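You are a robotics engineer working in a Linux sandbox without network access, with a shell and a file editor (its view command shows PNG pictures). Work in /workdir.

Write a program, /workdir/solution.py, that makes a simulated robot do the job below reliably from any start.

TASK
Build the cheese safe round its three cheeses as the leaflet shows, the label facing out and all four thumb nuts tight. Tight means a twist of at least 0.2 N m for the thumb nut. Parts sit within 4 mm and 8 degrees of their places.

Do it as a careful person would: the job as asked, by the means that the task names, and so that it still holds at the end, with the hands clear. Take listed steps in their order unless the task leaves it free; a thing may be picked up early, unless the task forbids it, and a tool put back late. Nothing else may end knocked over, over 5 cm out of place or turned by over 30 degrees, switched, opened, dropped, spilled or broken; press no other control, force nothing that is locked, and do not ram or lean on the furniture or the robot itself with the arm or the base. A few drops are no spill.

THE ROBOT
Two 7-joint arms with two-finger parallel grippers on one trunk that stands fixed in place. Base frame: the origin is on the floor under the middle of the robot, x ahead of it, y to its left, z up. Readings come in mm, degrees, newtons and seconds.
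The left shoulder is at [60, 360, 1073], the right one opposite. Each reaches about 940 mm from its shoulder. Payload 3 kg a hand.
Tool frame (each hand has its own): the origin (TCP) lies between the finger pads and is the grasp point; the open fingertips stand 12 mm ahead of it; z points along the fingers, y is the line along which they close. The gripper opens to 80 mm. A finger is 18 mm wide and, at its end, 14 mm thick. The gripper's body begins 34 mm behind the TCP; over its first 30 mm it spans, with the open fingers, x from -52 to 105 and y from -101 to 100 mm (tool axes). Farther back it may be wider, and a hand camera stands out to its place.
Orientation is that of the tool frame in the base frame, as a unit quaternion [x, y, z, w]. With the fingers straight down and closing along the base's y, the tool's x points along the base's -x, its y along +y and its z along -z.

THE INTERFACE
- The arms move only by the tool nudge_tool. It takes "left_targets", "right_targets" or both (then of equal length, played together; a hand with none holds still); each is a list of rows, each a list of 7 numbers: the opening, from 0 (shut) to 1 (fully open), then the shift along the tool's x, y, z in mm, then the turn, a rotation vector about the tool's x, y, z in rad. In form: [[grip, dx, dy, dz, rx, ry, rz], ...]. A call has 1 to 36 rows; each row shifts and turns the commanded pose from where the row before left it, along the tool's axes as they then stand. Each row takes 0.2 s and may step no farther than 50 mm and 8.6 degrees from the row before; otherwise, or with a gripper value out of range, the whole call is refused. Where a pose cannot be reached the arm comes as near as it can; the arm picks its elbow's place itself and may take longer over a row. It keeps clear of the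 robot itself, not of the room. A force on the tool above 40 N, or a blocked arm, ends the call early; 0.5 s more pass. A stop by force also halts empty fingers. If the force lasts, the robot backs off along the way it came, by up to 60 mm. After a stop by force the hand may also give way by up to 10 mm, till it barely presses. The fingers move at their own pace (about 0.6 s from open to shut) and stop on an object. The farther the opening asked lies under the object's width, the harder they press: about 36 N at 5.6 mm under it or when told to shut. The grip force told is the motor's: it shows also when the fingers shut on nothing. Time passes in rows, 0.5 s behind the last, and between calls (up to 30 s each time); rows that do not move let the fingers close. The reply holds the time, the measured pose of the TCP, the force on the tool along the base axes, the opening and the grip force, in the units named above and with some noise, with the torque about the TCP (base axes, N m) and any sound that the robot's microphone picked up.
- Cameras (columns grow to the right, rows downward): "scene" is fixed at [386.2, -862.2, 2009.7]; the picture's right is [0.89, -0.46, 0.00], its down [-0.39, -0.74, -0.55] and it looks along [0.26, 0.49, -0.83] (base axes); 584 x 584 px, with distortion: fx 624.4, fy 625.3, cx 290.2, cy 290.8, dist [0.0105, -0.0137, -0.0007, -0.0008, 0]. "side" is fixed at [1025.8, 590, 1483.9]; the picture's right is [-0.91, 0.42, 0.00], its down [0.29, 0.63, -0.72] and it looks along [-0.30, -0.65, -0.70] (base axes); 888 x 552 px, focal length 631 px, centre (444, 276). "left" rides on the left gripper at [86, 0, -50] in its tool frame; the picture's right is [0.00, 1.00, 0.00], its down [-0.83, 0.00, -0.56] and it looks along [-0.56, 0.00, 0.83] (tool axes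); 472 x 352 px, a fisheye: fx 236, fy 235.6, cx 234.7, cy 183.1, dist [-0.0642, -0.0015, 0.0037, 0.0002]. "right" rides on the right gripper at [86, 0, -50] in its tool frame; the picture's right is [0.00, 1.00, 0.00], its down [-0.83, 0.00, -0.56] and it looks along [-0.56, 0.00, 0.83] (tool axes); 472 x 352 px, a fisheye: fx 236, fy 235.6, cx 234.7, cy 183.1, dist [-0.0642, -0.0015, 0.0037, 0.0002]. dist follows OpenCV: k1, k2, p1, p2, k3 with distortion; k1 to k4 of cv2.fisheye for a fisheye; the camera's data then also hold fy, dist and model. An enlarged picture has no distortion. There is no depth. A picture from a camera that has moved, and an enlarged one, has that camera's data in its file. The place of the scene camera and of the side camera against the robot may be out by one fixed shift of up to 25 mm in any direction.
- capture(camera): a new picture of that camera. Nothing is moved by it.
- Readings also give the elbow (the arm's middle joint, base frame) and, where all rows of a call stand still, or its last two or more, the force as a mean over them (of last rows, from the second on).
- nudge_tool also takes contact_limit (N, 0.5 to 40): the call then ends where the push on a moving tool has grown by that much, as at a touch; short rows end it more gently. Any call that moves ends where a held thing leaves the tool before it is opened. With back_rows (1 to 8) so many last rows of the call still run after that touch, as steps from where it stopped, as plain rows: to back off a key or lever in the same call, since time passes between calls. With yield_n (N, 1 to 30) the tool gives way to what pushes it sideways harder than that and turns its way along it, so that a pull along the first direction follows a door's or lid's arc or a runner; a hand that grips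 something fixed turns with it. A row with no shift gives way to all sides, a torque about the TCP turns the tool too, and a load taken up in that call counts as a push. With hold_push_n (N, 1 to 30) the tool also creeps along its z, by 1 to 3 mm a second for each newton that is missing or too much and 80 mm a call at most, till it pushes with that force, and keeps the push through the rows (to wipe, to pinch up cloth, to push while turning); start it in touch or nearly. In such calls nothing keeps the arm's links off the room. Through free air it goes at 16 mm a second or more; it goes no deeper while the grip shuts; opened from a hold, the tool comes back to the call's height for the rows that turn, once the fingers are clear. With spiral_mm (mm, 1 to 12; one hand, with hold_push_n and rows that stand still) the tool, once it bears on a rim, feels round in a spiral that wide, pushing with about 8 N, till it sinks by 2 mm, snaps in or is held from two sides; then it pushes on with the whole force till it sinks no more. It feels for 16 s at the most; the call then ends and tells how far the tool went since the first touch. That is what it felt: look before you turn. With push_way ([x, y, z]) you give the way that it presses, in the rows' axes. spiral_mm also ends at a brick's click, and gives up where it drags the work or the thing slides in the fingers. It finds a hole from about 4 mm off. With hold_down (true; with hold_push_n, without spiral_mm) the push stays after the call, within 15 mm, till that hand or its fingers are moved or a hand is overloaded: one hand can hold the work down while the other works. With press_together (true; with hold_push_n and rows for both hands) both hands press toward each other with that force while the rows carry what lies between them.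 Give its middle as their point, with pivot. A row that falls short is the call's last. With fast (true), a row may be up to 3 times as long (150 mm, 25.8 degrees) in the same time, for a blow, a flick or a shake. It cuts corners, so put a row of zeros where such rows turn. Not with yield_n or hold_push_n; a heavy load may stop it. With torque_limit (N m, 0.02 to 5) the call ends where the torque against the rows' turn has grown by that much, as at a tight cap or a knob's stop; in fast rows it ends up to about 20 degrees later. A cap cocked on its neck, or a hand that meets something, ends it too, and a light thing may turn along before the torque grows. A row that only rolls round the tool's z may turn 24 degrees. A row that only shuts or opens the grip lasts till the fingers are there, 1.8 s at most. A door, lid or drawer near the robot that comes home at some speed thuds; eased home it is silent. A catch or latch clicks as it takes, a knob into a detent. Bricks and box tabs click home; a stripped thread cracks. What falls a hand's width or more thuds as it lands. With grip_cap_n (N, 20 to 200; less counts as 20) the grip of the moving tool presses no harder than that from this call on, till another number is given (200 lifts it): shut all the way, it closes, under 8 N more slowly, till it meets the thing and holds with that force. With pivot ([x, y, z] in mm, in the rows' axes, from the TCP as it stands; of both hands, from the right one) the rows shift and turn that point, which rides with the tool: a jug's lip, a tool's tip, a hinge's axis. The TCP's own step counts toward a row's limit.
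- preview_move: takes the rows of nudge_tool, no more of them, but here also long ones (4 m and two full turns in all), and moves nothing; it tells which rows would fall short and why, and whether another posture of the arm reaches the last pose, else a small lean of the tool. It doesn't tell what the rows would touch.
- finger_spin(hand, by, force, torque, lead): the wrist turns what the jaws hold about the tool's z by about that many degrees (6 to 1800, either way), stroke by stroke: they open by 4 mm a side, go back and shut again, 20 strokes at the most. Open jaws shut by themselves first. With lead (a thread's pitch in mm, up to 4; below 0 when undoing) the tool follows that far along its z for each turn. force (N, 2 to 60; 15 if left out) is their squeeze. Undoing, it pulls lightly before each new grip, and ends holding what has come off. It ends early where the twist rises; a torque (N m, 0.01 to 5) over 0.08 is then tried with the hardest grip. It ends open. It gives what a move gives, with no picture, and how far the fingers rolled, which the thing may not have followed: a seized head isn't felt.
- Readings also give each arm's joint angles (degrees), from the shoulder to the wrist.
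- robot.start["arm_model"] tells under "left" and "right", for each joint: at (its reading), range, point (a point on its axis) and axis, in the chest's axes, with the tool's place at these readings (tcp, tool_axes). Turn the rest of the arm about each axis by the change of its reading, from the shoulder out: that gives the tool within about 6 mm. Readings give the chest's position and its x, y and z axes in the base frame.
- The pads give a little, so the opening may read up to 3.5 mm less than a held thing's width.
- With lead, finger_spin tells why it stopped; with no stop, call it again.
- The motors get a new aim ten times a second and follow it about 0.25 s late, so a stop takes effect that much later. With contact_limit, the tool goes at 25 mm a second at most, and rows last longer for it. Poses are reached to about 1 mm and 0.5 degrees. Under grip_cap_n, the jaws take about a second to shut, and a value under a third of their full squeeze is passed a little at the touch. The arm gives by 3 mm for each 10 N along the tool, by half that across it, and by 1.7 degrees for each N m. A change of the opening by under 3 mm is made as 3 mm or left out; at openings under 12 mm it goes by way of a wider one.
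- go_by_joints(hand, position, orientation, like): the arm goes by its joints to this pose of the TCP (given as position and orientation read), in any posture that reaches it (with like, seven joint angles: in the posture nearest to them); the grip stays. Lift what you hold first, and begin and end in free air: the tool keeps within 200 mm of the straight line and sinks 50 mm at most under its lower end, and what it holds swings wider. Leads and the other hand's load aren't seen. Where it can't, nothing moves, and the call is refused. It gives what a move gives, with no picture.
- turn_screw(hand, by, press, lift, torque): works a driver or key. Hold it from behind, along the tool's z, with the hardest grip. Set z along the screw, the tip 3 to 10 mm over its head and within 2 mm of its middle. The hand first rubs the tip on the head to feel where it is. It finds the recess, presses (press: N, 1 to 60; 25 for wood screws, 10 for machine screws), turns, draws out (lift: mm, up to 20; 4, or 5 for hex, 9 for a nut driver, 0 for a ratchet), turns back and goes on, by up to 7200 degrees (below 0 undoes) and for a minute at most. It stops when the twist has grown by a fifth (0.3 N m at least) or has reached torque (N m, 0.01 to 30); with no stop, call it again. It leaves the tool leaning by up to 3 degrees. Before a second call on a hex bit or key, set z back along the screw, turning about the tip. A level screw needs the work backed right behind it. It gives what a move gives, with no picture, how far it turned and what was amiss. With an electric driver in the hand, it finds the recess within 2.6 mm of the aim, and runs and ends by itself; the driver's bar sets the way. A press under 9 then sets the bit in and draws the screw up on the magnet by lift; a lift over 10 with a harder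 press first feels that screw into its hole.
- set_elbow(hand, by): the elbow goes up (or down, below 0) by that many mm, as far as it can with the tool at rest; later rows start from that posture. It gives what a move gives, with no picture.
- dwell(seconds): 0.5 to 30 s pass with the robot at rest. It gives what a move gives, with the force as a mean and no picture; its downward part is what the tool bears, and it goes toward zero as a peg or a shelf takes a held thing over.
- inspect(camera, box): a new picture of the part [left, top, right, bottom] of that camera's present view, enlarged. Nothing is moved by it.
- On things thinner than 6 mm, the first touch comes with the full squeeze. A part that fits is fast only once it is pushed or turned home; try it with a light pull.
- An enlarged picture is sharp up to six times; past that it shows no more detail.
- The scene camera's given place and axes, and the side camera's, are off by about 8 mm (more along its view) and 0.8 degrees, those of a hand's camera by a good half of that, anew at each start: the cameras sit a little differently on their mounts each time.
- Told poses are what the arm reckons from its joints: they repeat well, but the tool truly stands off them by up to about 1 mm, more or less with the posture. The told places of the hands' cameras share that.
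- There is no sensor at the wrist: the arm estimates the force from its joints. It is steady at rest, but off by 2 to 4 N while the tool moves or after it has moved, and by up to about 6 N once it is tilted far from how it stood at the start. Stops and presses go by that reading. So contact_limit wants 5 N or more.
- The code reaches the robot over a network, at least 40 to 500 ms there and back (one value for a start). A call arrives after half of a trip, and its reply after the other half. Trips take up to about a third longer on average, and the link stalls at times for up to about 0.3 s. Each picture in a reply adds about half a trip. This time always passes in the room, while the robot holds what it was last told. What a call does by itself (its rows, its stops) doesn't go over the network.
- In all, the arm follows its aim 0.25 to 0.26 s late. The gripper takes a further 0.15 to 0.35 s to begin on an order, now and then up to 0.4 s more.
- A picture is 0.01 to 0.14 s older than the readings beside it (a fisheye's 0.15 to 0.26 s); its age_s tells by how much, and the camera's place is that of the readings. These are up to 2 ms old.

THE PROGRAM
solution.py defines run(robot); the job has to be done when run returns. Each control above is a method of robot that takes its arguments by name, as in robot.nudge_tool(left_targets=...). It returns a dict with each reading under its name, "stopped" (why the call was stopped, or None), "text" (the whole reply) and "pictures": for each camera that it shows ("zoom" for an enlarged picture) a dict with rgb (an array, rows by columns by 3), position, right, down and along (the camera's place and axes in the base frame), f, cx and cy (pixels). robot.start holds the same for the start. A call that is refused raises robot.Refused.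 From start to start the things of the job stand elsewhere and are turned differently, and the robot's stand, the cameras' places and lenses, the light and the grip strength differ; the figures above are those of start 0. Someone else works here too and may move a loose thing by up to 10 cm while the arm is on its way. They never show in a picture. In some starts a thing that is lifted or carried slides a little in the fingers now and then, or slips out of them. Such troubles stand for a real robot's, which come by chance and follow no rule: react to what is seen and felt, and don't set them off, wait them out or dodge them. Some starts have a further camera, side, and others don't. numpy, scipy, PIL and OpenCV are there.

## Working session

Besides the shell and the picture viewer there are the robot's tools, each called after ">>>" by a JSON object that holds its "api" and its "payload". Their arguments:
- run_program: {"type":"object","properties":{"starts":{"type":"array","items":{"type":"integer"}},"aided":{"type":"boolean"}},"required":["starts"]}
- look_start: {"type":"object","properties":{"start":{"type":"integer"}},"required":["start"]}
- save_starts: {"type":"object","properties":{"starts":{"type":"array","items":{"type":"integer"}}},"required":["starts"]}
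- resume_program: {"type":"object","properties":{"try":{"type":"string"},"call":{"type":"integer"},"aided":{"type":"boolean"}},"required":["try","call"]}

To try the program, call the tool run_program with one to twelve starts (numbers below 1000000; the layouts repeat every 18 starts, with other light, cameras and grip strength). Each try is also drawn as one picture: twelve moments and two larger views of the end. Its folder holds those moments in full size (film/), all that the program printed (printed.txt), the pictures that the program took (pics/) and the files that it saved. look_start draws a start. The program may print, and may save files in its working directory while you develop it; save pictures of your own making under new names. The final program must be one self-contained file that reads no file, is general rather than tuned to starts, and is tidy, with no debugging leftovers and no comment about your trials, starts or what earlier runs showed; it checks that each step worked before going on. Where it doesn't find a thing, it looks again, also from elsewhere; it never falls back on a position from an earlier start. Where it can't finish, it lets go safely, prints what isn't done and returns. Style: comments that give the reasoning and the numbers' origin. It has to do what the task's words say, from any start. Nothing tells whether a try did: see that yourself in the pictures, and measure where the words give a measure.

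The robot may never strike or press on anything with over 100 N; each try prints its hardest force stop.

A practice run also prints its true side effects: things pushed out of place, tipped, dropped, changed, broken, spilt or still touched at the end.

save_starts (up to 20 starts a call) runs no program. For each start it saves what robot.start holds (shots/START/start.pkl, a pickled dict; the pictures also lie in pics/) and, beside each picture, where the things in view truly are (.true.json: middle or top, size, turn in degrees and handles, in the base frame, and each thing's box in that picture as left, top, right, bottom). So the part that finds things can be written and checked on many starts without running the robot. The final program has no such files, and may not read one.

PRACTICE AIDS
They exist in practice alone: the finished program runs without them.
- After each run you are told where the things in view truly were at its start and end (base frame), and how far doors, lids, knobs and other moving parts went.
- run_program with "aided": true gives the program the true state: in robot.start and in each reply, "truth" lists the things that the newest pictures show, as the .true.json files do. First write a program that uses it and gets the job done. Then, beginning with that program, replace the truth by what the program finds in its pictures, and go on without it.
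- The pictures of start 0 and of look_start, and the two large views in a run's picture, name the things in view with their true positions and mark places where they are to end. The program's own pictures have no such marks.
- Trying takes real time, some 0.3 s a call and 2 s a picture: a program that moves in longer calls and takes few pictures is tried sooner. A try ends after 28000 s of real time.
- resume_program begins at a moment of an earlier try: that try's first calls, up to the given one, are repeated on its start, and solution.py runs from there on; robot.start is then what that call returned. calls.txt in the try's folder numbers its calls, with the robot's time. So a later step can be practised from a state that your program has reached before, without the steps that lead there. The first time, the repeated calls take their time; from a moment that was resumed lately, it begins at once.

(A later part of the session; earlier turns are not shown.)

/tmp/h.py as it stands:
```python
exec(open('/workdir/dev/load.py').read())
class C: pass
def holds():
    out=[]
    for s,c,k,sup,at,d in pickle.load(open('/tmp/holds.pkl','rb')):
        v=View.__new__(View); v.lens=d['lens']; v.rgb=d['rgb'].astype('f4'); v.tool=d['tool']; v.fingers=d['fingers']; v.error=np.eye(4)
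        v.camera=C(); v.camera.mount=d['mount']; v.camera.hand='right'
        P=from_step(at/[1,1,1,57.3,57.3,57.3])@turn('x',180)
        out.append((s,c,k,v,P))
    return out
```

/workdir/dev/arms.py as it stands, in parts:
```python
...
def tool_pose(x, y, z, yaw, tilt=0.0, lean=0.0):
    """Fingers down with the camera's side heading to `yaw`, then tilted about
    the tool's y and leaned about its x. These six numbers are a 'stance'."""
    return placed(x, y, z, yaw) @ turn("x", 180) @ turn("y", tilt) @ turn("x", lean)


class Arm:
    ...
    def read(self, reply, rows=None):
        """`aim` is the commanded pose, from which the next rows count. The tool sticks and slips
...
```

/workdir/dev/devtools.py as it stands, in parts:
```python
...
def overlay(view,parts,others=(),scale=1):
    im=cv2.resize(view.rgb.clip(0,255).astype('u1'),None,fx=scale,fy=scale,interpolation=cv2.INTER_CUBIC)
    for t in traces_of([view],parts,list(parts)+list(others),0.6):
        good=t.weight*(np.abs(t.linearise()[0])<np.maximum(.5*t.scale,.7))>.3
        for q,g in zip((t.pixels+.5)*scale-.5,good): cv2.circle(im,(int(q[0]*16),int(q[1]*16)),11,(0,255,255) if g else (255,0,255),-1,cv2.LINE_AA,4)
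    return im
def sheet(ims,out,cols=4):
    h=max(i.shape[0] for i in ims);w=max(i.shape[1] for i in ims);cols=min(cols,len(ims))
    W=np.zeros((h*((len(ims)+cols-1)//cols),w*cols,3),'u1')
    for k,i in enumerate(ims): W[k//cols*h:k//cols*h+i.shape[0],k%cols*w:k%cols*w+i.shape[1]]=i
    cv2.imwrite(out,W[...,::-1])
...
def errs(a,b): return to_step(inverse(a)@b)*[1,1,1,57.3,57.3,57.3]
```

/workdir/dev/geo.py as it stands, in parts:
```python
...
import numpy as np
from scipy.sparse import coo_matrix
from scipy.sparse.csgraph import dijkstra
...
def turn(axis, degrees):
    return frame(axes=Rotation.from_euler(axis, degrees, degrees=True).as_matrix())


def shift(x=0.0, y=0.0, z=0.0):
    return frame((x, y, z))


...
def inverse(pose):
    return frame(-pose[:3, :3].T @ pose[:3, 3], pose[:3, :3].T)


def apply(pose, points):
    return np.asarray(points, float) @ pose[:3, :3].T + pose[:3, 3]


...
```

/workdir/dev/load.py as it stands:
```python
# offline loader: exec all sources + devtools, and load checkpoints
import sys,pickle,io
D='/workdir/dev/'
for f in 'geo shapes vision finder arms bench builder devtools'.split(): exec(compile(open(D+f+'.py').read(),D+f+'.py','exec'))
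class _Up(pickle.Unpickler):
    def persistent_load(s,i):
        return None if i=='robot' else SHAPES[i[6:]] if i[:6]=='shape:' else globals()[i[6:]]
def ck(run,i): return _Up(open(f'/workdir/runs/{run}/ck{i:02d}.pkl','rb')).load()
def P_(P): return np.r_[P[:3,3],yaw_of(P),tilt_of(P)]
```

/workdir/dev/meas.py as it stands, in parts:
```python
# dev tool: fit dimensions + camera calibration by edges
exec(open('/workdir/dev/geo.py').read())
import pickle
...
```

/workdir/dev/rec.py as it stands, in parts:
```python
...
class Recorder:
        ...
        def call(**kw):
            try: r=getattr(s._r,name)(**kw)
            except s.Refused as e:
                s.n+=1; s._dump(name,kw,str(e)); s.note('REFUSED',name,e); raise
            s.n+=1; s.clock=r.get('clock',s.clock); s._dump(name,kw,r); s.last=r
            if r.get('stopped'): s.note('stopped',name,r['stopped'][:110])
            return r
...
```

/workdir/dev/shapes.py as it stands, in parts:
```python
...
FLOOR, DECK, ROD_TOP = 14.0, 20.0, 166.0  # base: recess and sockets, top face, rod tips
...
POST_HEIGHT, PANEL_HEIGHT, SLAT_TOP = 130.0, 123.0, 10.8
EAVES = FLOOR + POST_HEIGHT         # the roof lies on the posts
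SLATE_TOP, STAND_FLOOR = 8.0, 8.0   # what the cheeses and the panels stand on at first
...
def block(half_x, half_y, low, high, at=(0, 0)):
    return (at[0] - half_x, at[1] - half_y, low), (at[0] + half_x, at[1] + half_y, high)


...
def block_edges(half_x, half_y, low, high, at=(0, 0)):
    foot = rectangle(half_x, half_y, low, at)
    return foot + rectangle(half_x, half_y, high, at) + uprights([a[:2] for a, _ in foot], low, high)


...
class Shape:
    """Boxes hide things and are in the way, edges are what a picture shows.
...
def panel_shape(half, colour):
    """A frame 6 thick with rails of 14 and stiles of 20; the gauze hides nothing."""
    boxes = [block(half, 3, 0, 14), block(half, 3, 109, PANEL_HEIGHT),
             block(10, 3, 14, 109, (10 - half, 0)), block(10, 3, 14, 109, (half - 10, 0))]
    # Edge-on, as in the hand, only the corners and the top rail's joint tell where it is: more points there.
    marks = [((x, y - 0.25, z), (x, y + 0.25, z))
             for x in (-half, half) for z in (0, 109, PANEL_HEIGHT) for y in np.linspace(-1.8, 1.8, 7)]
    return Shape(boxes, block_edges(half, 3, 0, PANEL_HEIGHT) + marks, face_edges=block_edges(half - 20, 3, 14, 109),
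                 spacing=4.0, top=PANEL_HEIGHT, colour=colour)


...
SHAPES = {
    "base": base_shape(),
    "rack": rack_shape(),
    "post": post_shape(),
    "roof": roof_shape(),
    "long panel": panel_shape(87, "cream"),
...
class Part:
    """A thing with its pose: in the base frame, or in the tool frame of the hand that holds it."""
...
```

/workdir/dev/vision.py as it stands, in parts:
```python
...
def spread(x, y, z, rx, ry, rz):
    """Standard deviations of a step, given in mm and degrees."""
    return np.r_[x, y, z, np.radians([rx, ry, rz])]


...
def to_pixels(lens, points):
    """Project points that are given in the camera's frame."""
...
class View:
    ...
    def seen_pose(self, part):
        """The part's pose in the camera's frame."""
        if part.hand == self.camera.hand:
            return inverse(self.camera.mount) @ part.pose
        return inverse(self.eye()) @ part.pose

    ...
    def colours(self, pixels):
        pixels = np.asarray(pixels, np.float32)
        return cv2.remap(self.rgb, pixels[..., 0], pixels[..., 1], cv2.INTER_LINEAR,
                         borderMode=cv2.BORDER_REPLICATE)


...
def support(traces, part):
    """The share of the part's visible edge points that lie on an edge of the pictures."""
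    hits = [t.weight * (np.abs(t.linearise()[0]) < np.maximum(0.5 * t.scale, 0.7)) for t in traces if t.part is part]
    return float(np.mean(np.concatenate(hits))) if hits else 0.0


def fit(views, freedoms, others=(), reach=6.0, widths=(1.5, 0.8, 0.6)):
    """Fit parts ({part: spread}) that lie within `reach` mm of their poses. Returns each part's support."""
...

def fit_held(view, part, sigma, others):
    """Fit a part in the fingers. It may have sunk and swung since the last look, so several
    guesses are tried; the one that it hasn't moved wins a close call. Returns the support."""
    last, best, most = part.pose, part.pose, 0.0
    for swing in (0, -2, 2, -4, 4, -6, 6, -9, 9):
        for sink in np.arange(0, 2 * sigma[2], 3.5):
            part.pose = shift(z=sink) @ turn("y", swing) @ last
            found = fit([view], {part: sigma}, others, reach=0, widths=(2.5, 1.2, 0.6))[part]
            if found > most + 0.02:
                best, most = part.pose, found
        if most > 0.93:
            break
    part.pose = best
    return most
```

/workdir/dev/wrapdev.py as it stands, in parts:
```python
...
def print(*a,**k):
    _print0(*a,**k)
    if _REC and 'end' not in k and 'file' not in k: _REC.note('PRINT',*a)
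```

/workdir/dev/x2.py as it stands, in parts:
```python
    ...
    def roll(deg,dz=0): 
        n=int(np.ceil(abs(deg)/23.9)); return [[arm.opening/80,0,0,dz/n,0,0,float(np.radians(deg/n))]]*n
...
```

```bash
cd /workdir; cat > /tmp/v.py <<'E'
exec(open('/tmp/h.py').read())
H=holds()
sel=[h for h in H if (h[0],h[1]) in [(0,409),(0,440),(11,260),(11,361),(3,277),(5,302),(1,338),(1,274)]]
sheet([v.rgb.clip(0,255).astype('u1') for s,c,k,v,P in sel],'/tmp/a.png',4)
print([(h[0],h[1]) for h in sel])
print([(h[0],h[1]) for h in H])
E
python3 /tmp/v.py
```

```text
[(0, 409), (0, 440), (1, 274), (1, 338), (3, 277), (5, 302), (11, 260), (11, 361)]
[(0, 404), (0, 409), (0, 412), (0, 435), (0, 440), (0, 443), (0, 466), (0, 471), (0, 473), (0, 475), (0, 478), (0, 480), (0, 483), (0, 485), (0, 489), (0, 494), (0, 502), (0, 507), (0, 512), (0, 517), (0, 522), (0, 525), (0, 530), (0, 532), (0, 536), (0, 540), (0, 544), (0, 548), (0, 551), (0, 556), (0, 561), (0, 564), (1, 266), (1, 271), (1, 274), (1, 279), (1, 282), (1, 287), (1, 291), (1, 295), (1, 299), (1, 302), (1, 304), (1, 307), (1, 330), (1, 334), (1, 338), (1, 342), (1, 346), (1, 350), (3, 238), (3, 243), (3, 246), (3, 269), (3, 274), (3, 277), (3, 300), (3, 303), (3, 308), (3, 310), (3, 314), (3, 318), (3, 321), (3, 326), (3, 331), (3, 335), (3, 338), (3, 343), (3, 348), (3, 351), (5, 264), (5, 267), (5, 272), (5, 274), (5, 276), (5, 279), (5, 302), (5, 307), (5, 309), (5, 313), (5, 316), (5, 321), (5, 326), (5, 330), (5, 334), (5, 337), (5, 342), (5, 347), (5, 349), (5, 353), (5, 356), (5, 361), (5, 366), (5, 368), (5, 372), (5, 376), (5, 380), (5, 383), (5, 388), (5, 393), (5, 396), (5, 401), (5, 406), (5, 410), (5, 413), (11, 255), (11, 260), (11, 263), (11, 286), (11, 291), (11, 293), (11, 295), (11, 299), (11, 302),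 (11, 325), (11, 330), (11, 333), (11, 356), (11, 361), (11, 364)]
```

View /tmp/a.png

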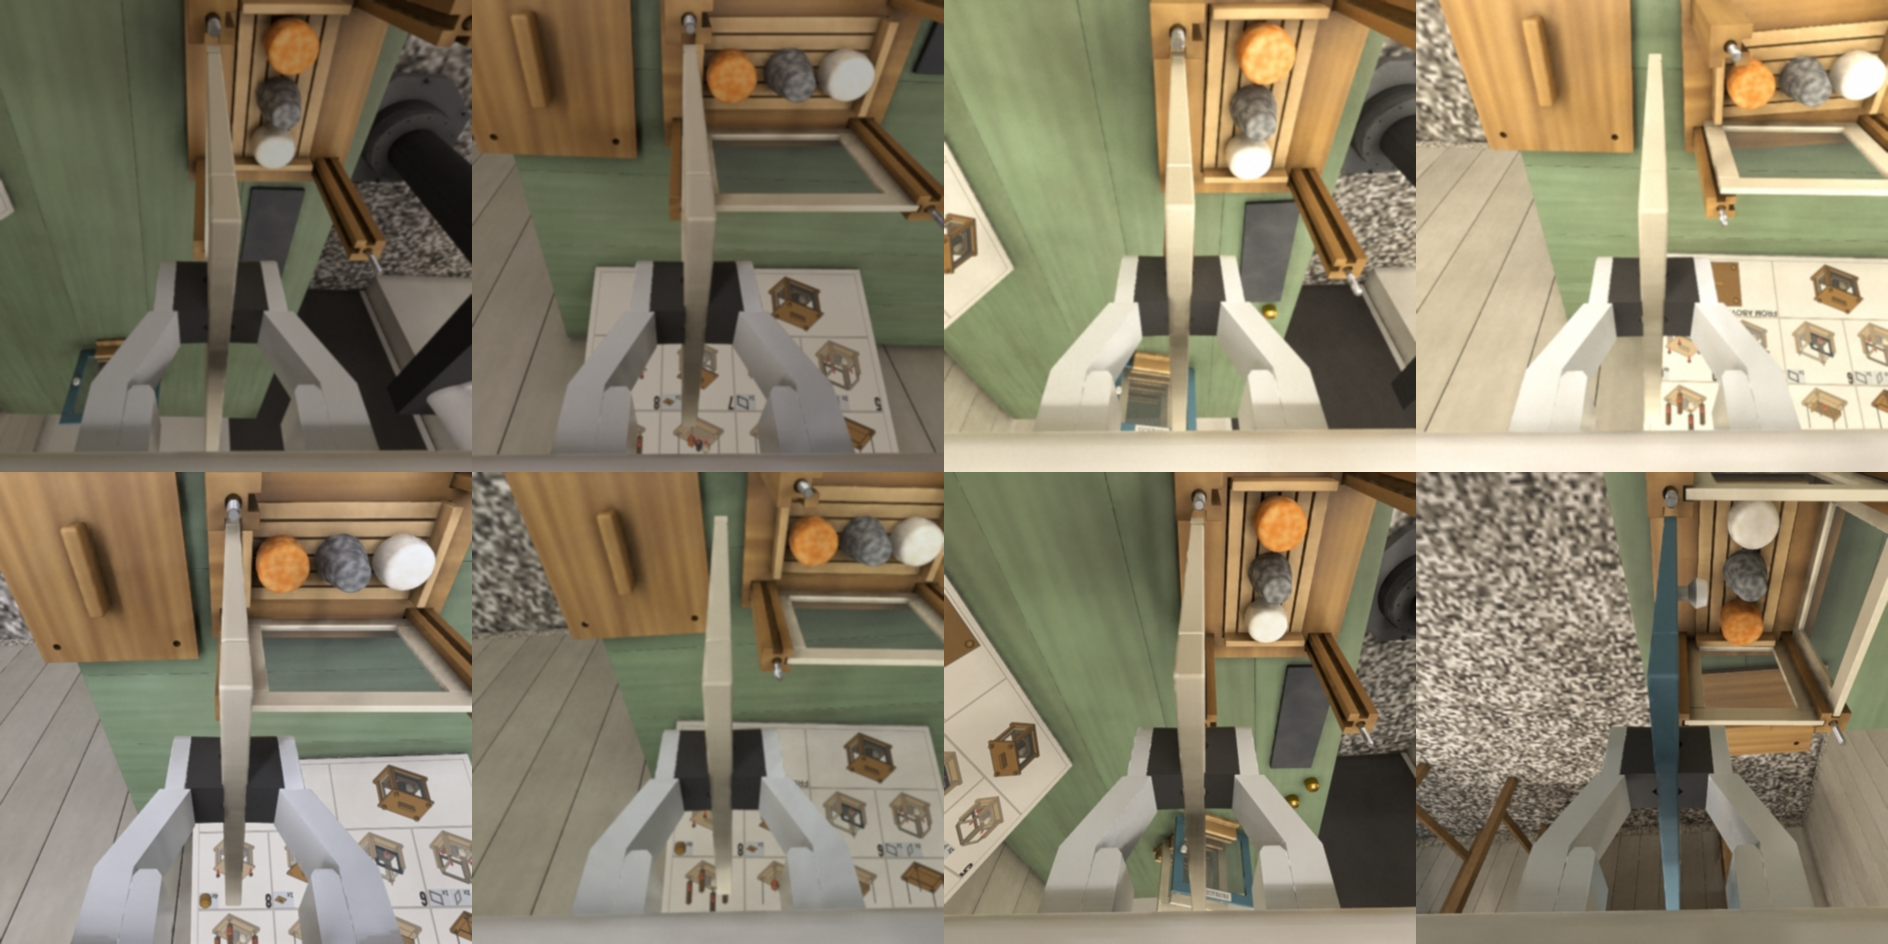

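```bash
cd /workdir; cp -r dev /tmp/dev_backup_ctx4; python3 - <<'E'
import re
p='/workdir/dev/vision.py'
s=open(p).read()
i=s.index('def fit_held(')
s=s[:i]+'''def fit_held(view, part, sigma, others):
    """Fit a part in the fingers. It may have sunk and swung since the last look, so several
    guesses are tried; the one that it hasn't moved wins a close call. Returns the support."""
    last, best, most = part.pose, part.pose, 0.0
    for swing in (0, -2, 2, -4, 4, -6, 6, -9, 9) if sigma[4] > 0.01 else (0,):
        for sink in np.arange(0, 15, 3.5) if sigma[2] > 1 else (0,):
            part.pose = shift(z=sink) @ turn("y", swing) @ last
            found = fit([view], {part: sigma}, others, reach=0, widths=(2.5, 1.2, 0.6))[part]
            if found > most + 0.02:
                best, most = part.pose, found
        if most > 0.93:
            break
    part.pose = best
    return most


class EndFace:
    """A panel held by its top rail shows the camera little but one end face, as a narrow
    strip. Edge fitting can't tell there how it has sunk or swung. The shades along
    the strip's middle can: they give the angles of its foot, the rail's joint and its top."""

    PITCH = 0.05
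    ANGLES = np.arange(3.0, 58.0, PITCH)    # from the tool's z, towards the fingers

    def __init__(self, view, panel):
        self.eye, self.pose = view.camera.mount[:3, 3], panel.pose
        self.end = panel.shape.high[0] * np.sign(panel.pose[0, 0])
        eye, angles = apply(inverse(panel.pose), self.eye), np.radians(self.ANGLES)
        rays = np.column_stack([-np.sin(angles), 0 * angles, np.cos(angles)]) @ panel.pose[:3, :3]
        to_end = (self.end - eye[0]) / rays[:, 0]
        lengths = np.maximum(np.where(to_end > 0, to_end, np.inf).clip(0, 190), (PANEL_HEIGHT - eye[2]) / rays[:, 2])
        middle = (eye + rays * lengths[:, None]) * (1, 0, 1)
        pixels = np.array([to_pixels(view.lens, apply(view.seen_pose(panel), middle + (0, y, 0)))
                           for y in np.linspace(-1.2, 1.2, 9)])
        self.shade = np.log(view.colours(pixels).mean(0) + 15)
        self.slope = gaussian_filter1d(self.shade, 3, axis=0, order=1) / self.PITCH

    def angle(self, pose, height):
        x, _, z = apply(pose, (self.end, 0, height)) - self.eye
        return np.degrees(np.arctan2(-x, z))

    def foot(self):
        """Walk down the plain stile to the first lasting change of shade (steps of 15 % and more)."""
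        start = np.searchsorted(self.ANGLES, self.angle(self.pose, 0) + 11)
        for i in range(start, 20, -1):
            plain = np.median(self.shade[i + 6:i + 26], axis=0)
            if np.linalg.norm(self.shade[i - 8:i] - plain, axis=1).min() > 0.15:
                near = slice(i - 6, i + 8)
                return self.ANGLES[near][np.linalg.norm(self.slope[near], axis=1).argmax()]
        return None

    def measured_pose(self):
        """For each sink the foot's angle gives the swing; the right sink lays the top and the joint on lines."""
        foot = self.foot()
        if foot is None:
            return None
        lines = gaussian_filter1d(np.linalg.norm(self.slope, axis=1), 4)
        best, most = None, 0.0
        for sink in np.arange(-6, 16, 0.1):
            swings = np.array([-15, -5, 0, 5, 15])
            feet = [self.angle(shift(z=sink) @ turn("y", swing) @ self.pose, 0) for swing in swings]
            pose = shift(z=sink) @ turn("y", np.interp(-foot, -np.array(feet), swings)) @ self.pose
            score = np.sqrt(np.interp([self.angle(pose, PANEL_HEIGHT), self.angle(pose, RAIL)], self.ANGLES, lines)).sum()
            if score > most:
                best, most = pose, score
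        return best

    def moved_since(self, earlier):
        """By how many degrees the top and the joint have moved in the picture; the foot may be hidden."""
        low, high = np.searchsorted(self.ANGLES, [self.angle(self.pose, RAIL) - 1.5, self.angle(self.pose, PANEL_HEIGHT) + 1.5])
        shifts = np.arange(-60, 61)
        return self.PITCH * abs(shifts[np.argmax([(earlier.slope[low:high] * np.roll(self.slope, n, 0)[low:high]).sum() for n in shifts])])
'''
open(p,'w').write(s)
p='/workdir/dev/geo.py'
s=open(p).read()
s=s.replace("from scipy.sparse import coo_matrix","from scipy.ndimage import gaussian_filter1d\nfrom scipy.sparse import coo_matrix")
open(p,'w').write(s)
p='/workdir/dev/shapes.py'
s=open(p).read()
s=s.replace("EAVES = FLOOR","RAIL = 109.0                        # a panel's top rail begins at this height\nEAVES = FLOOR")
s=s.replace("block(half, 3, 109, PANEL_HEIGHT)","block(half, 3, RAIL, PANEL_HEIGHT)").replace("14, 109","14, RAIL").replace("(0, 109, PANEL","(0, RAIL, PANEL")
open(p,'w').write(s)
E
cat > /tmp/e.py <<'E'
exec(open('/tmp/h.py').read())
H=holds()
first={(0,404),(0,435),(0,466),(1,266),(1,330),(3,238),(3,269),(3,300),(5,264),(5,302),(11,255),(11,286),(11,325),(11,356)}
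prev=None
for s,c,k,v,P in H:
    if (s,c) in first:
        half=SHAPES[k].high[0]; end=np.sign(P[0,0])
        P0=inverse(tool_pose(end*(half-42),0,118,90-90*end)); part=Part(k,P0,'right'); print()
        fit([v],{part:spread(.01,.7,.01,.8,.01,.5)},[],reach=4); prev=None
    t=time.time()
    e=EndFace(v,part); Q=e.measured_pose()
    ch=e.moved_since(prev) if prev else 0
    if (s,c) in first:
        part.pose=Q; sup=fit([v],{part:spread(.01,.7,.01,.8,.01,.5)},[],reach=0)[part]; prev=EndFace(v,part); print('sup %.2f'%sup,end=' ')
    if (s,c) in first or (c%2==0 and s in (3,11)) or (s,c) in ((0,409),(0,412),(0,440),(0,443),(0,471),(0,473),(0,475)): print(s,c,k,'foot %.2f'%(e.foot() or 0),None if Q is None else errs(np.eye(4),Q@inverse(P0)),'ch %.2f'%ch,'t%.2f'%(time.time()-t))
E
python3 /tmp/e.py
```

```text
sup 0.84 0 404 long panel foot 15.85 [-0.    0.83  0.7   0.03 -0.08  0.32] ch 0.00 t0.07
0 409 long panel foot 15.90 [-0.    0.88  0.6   0.07 -0.15  0.3 ] ch 0.05 t0.06
0 412 long panel foot 18.60 [-0.05  0.88 -2.4   0.06 -4.27  0.3 ] ch 0.05 t0.06

sup 0.76 0 435 short panel foot 16.10 [-0.    0.29  0.8  -0.23 -0.53  0.12] ch 0.00 t0.07
0 440 short panel foot 16.15 [-0.    0.36  0.7  -0.2  -0.6   0.14] ch 0.00 t0.06
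0 443 short panel foot 19.10 [-0.06  0.36 -3.9  -0.21 -4.86  0.13] ch 0.00 t0.06

sup 0.78 0 466 short panel foot 15.85 [-0.    0.17  1.   -1.01 -0.12 -0.02] ch 0.00 t0.08
0 471 short panel foot 16.35 [-0.01  0.29  0.4  -0.96 -0.89 -0.03] ch 0.05 t0.06
0 473 short panel foot 15.85 [-0.    0.29  1.   -0.96 -0.12 -0.03] ch 0.00 t0.07
0 475 short panel foot 15.80 [ 0.    0.29  1.   -0.96 -0.04 -0.03] ch 0.05 t0.06

sup 0.82 1 266 long panel foot 14.50 [ 0.   -0.06 -0.9  -0.53 -0.35 -0.01] ch 0.00 t0.07

sup 0.76 1 330 short panel foot 14.50 [ 0.   -0.21 -2.5  -1.01 -0.12  0.11] ch 0.00 t0.07

sup 0.77 3 238 long panel foot 13.85 [0.   0.53 0.4  0.01 0.09 0.31] ch 0.00 t0.07
3 246 long panel foot 16.40 [-0.02  0.55 -3.8   0.03 -3.49  0.32] ch 0.00 t0.04

sup 0.78 3 269 short panel foot 13.80 [ 0.    0.16  0.3  -0.03  0.18  0.08] ch 0.00 t0.05
3 274 short panel foot 13.80 [ 0.    0.18  0.3  -0.03  0.18  0.06] ch 0.05 t0.04

sup 0.65 3 300 short panel foot 13.70 [ 0.    0.12  0.7  -0.15  0.29  0.06] ch 0.00 t0.06
3 308 short panel foot 13.65 [-0.    0.11  2.   -0.2   0.21  0.03] ch 0.00 t0.04
3 310 short panel foot 14.10 [-0.01  0.11  1.5  -0.2  -0.47  0.03] ch 0.05 t0.04
3 314 short panel foot 13.65 [-0.    0.11  2.   -0.2   0.21  0.03] ch 0.05 t0.05
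3 318 short panel foot 13.65 [-0.    0.11  2.1  -0.2   0.2   0.03] ch 0.05 t0.05
3 326 short panel foot 13.85 [-0.    0.11  2.1  -0.2  -0.14  0.03] ch 0.15 t0.05
3 338 short panel foot 16.75 [-0.06  0.11 -1.3  -0.2  -4.43  0.02] ch 0.15 t0.04
3 348 short panel foot 14.55 [-0.02  0.11  1.6  -0.2  -1.23  0.03] ch 0.35 t0.05

sup 0.77 5 264 long panel foot 15.80 [-0.    0.27  0.7  -0.19 -0.19  0.07] ch 0.00 t0.05

sup 0.64 5 302 short panel foot 15.65 [ 0.    0.27  0.4  -0.42  0.11 -0.22] ch 0.00 t0.05

sup 0.83 11 255 long panel foot 15.55 [-0.    0.4  -0.7  -0.28 -2.13  0.07] ch 0.00 t0.07
11 260 long panel foot 15.55 [-0.    0.38 -0.7  -0.3  -2.12  0.12] ch 0.05 t0.04

sup 0.86 11 286 short panel foot 14.35 [-0.    0.07 -0.7  -0.26 -0.09  0.08] ch 0.00 t0.05
11 302 short panel foot 17.05 [ 0.05  0.14 -3.8  -0.23 -4.21  0.02] ch 0.00 t0.04

sup 0.85 11 325 short panel foot 14.65 [ 0.    0.09 -2.2  -0.17 -0.39  0.02] ch 0.00 t0.05
11 330 short panel foot 15.00 [ 0.03  0.24 -1.7  -0.11 -1.06 -0.11] ch 0.00 t0.04

sup 0.95 11 356 labelled panel foot 14.35 [ 0.    0.    0.2  -0.16 -0.21  0.03] ch 0.00 t0.05
11 364 labelled panel foot 17.10 [-0.01 -0.01 -3.2  -0.17 -4.36  0.02] ch 0.00 t0.04
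```

```bash
cd /workdir; cat > /tmp/e2.py <<'E'
exec(open('/tmp/h.py').read())
H=holds(); ims=[]
for s,c,k,v,P in H:
    if (s,c) in [(11,255),(11,260),(11,286),(1,330),(11,325),(0,466)]:
        half=SHAPES[k].high[0]; end=np.sign(P[0,0])
        P0=inverse(tool_pose(end*(half-42),0,118,90-90*end)); part=Part(k,P0,'right')
        fit([v],{part:spread(.01,.7,.01,.8,.01,.5)},[],reach=4)
        e=EndFace(v,part); print(s,c,e.foot(), errs(np.eye(4),part.pose@inverse(P0)))
        if (s,c)==(11,255): print(np.c_[e.ANGLES,e.shade][200:290:3])
        im=overlay(v,[part],scale=4); 
        q=to_pixels(v.lens,apply(v.seen_pose(part),[(e.end,0,0)]))[0]*4
        x,y=int(q[0]),int(q[1]); ims.append(im[max(y-120,0):y+700,x-130:x+130])
sheet(ims,'/tmp/a.png',6)
E
python3 /tmp/e2.py
```

```text
0 466 15.849999999999955 [-0.    0.17 -0.   -1.01  0.   -0.02]
1 330 14.49999999999996 [ 0.   -0.21 -0.   -1.01 -0.    0.11]
11 255 15.549999999999955 [-0.    0.4  -0.   -0.28 -0.    0.07]
[[13.    4.9   4.94  4.71]
 [13.15  4.9   4.94  4.71]
 [13.3   4.9   4.94  4.7 ]
 [13.45  4.9   4.93  4.7 ]
 [13.6   4.89  4.92  4.69]
 [13.75  4.89  4.92  4.69]
 [13.9   4.89  4.91  4.68]
 [14.05  4.91  4.92  4.68]
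 [14.2   5.04  5.02  4.8 ]
 [14.35  5.25  5.2   5.  ]
 [14.5   5.37  5.3   5.11]
 [14.65  5.39  5.31  5.13]
 [14.8   5.39  5.3   5.12]
 [14.95  5.38  5.29  5.11]
 [15.1   5.34  5.25  5.06]
 [15.25  5.26  5.17  4.96]
 [15.4   5.24  5.14  4.93]
 [15.55  5.35  5.27  5.08]
 [15.7   5.39  5.3   5.12]
 [15.85  5.39  5.31  5.13]
 [16.    5.4   5.31  5.14]
 [16.15  5.4   5.32  5.15]
 [16.3   5.41  5.33  5.15]
 [16.45  5.41  5.33  5.15]
 [16.6   5.41  5.33  5.15]
 [16.75  5.41  5.33  5.15]
 [16.9   5.41  5.33  5.16]
 [17.05  5.41  5.33  5.16]
 [17.2   5.41  5.33  5.16]
 [17.35  5.41  5.33  5.16]]
11 260 15.549999999999955 [-0.    0.3  -0.   -0.35 -0.   -0.  ]
11 286 14.349999999999959 [-0.    0.07 -0.   -0.26 -0.    0.08]
11 325 14.64999999999996 [ 0.    0.09  0.   -0.17  0.    0.02]
```

View /tmp/a.png

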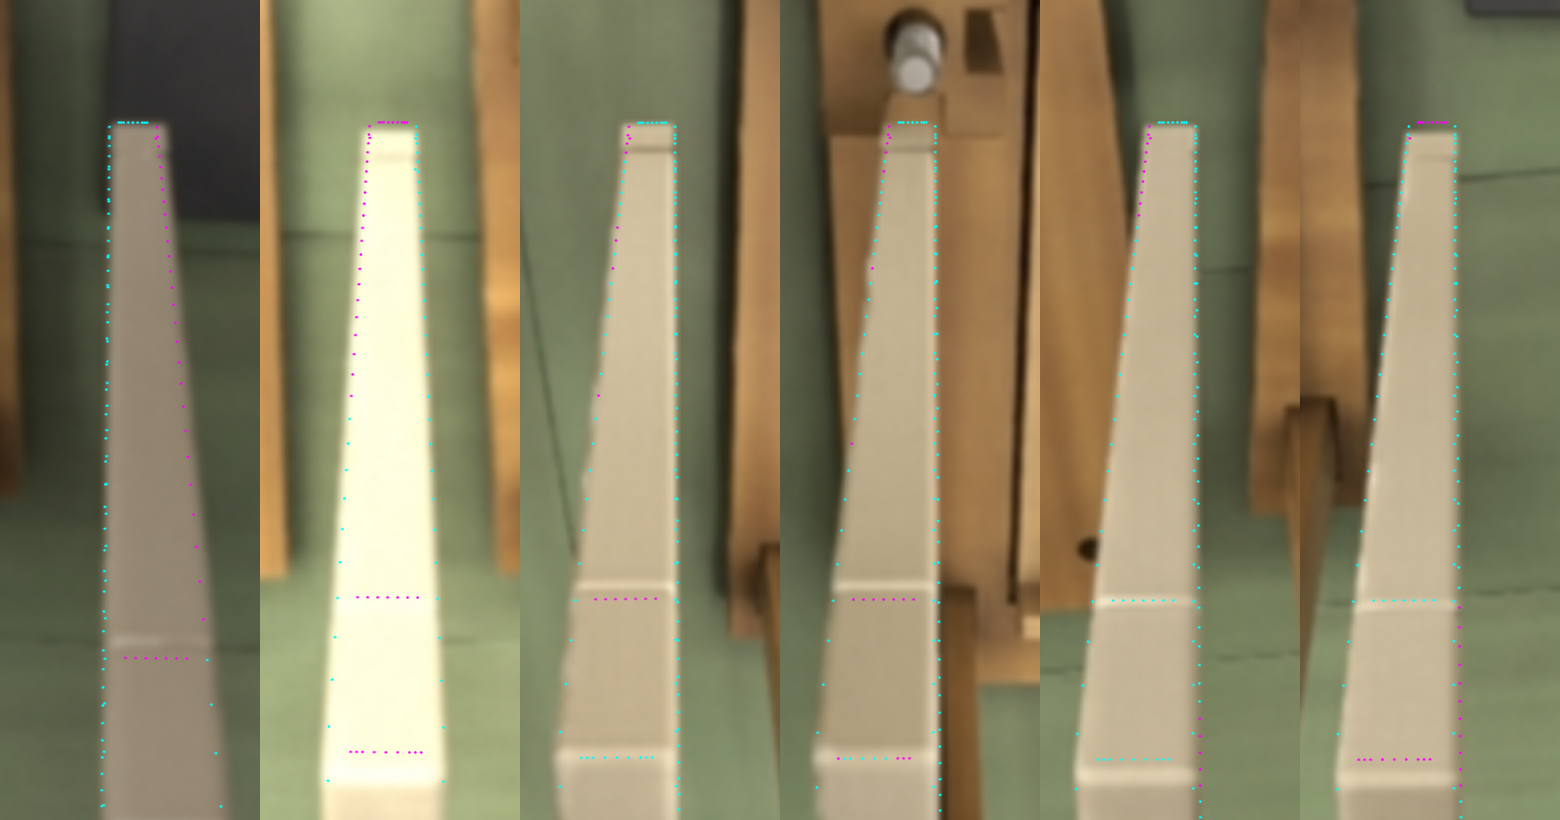

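```bash
cd /workdir; python3 - <<'E'
p='/workdir/dev/vision.py'
s=open(p).read()
s=s.replace('''        """Walk down the plain stile to the first lasting change of shade (steps of 15 % and more)."""''','''        """Walk down the plain stile to the first change of shade by 15 % that lasts
        for 0.8 degrees. The lower rail's joint, just before it, is half as wide."""''')
s=s.replace("plain = np.median(self.shade[i + 6:i + 26], axis=0)","plain = np.median(self.shade[i + 6:i + 50], axis=0)").replace("self.shade[i - 8:i]","self.shade[i - 16:i]")
open(p,'w').write(s)
E
cat > /tmp/e3.py <<'E'
exec(open('/tmp/h.py').read())
H=holds()
first={(0,404),(0,435),(0,466),(1,266),(1,330),(3,238),(3,269),(3,300),(5,264),(5,302),(11,255),(11,286),(11,325),(11,356)}
def shp(half,t): return Shape([block(half,3,0,123)],block_edges(half,t,0,123),spacing=4.)
for s,c,k,v,P in H:
    if (s,c) in first:
        half=SHAPES[k].high[0]; end=np.sign(P[0,0]); print(s,c,k,end=' ')
        P0=inverse(tool_pose(end*(half-42),0,118,90-90*end))
        for t in (3,3.15,3.3,3.45):
            part=Part(k,P0,'right',shp(half,t))
            fit([v],{part:spread(.01,.7,.01,.8,.01,.5)},[],reach=4)
            part.pose=EndFace(v,part).measured_pose()
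            sup=fit([v],{part:spread(.01,.7,.01,.8,.01,.5)},[],reach=0)[part]
            print('| %.2f'%sup, apply(part.pose,[(end*half,0,0),(-end*half,0,0)])[:,1],end=' ')
        print(errs(np.eye(4),part.pose@inverse(P0))[[2,4]])
E
python3 /tmp/e3.py
```

```text
0 404 long panel | 0.82 [0.95 0.06] | 0.91 [1.12 0.21] | 0.82 [1.05 0.47] | 0.83 [1.14 0.6 ] [ 0.7  -0.08]
0 435 short panel | 0.72 [0.88 0.58] | 0.80 [1.05 0.74] | 0.97 [1.26 0.88] | 0.94 [1.43 1.08] [ 0.8  -0.53]
0 466 short panel | 0.76 [2.25 2.3 ] | 0.86 [2.48 2.42] | 0.96 [2.72 2.5 ] | 0.97 [2.91 2.61] [ 1.   -0.12]
1 266 long panel | 0.78 [ 0.23 -0.24] | 0.91 [0.85 0.38] | 0.94 [ 0.7  -0.12] | 0.85 [ 0.56 -0.99] [-0.9  -0.35]
1 330 short panel | 0.76 [1.08 0.95] | 0.95 [1.35 0.73] | 0.95 [1.51 0.65] | 0.86 [1.57 0.83] [-2.5  -0.12]
3 238 long panel | 0.71 [1.52 0.67] | 0.94 [1.26 0.33] | 0.94 [1.2  0.33] | 0.85 [1.11 0.14] [0.4  0.09]
3 269 short panel | 0.74 [0.3  0.16] | 0.91 [0.77 0.38] | 0.89 [0.69 0.  ] | 0.85 [ 0.69 -0.35] [0.3  0.18]
3 300 short panel | 0.68 [0.54 0.47] | 0.91 [0.81 0.52] | 0.90 [0.85 0.22] | 0.83 [0.95 0.18] [0.7  0.29]
5 264 long panel | 0.76 [0.72 0.5 ] | 0.85 [0.45 0.1 ] | 0.93 [0.2  0.09] | 0.78 [0.19 5.17] [ 0.8 -0.2]
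5 302 short panel | 0.61 [1.03 1.8 ] | 0.69 [0.81 1.71] | 0.76 [0.53 1.95] | 0.79 [0.42 1.8 ] [0.4  0.12]
11 255 long panel | 0.84 [1.04 0.77] | 0.94 [0.85 0.66] | 0.98 [0.75 0.46] | 0.92 [0.55 0.42] [ 0.7 -0.2]
11 286 short panel | 0.84 [0.64 0.59] | 0.89 [0.43 0.43] | 0.85 [ 0.31 -0.42] | 0.87 [ 0.3  -0.86] [-0.7  -0.09]
11 325 short panel | 0.87 [0.4  0.63] | 0.89 [0.19 0.48] | 0.86 [0.11 0.38] | 0.78 [0.06 0.13] [-2.2  -0.39]
11 356 labelled panel | 0.95 [0.37 0.27] | 0.98 [0.22 0.09] | 0.98 [0.06 0.05] | 0.86 [-0.17 -0.07] [ 0.3  -0.14]
```

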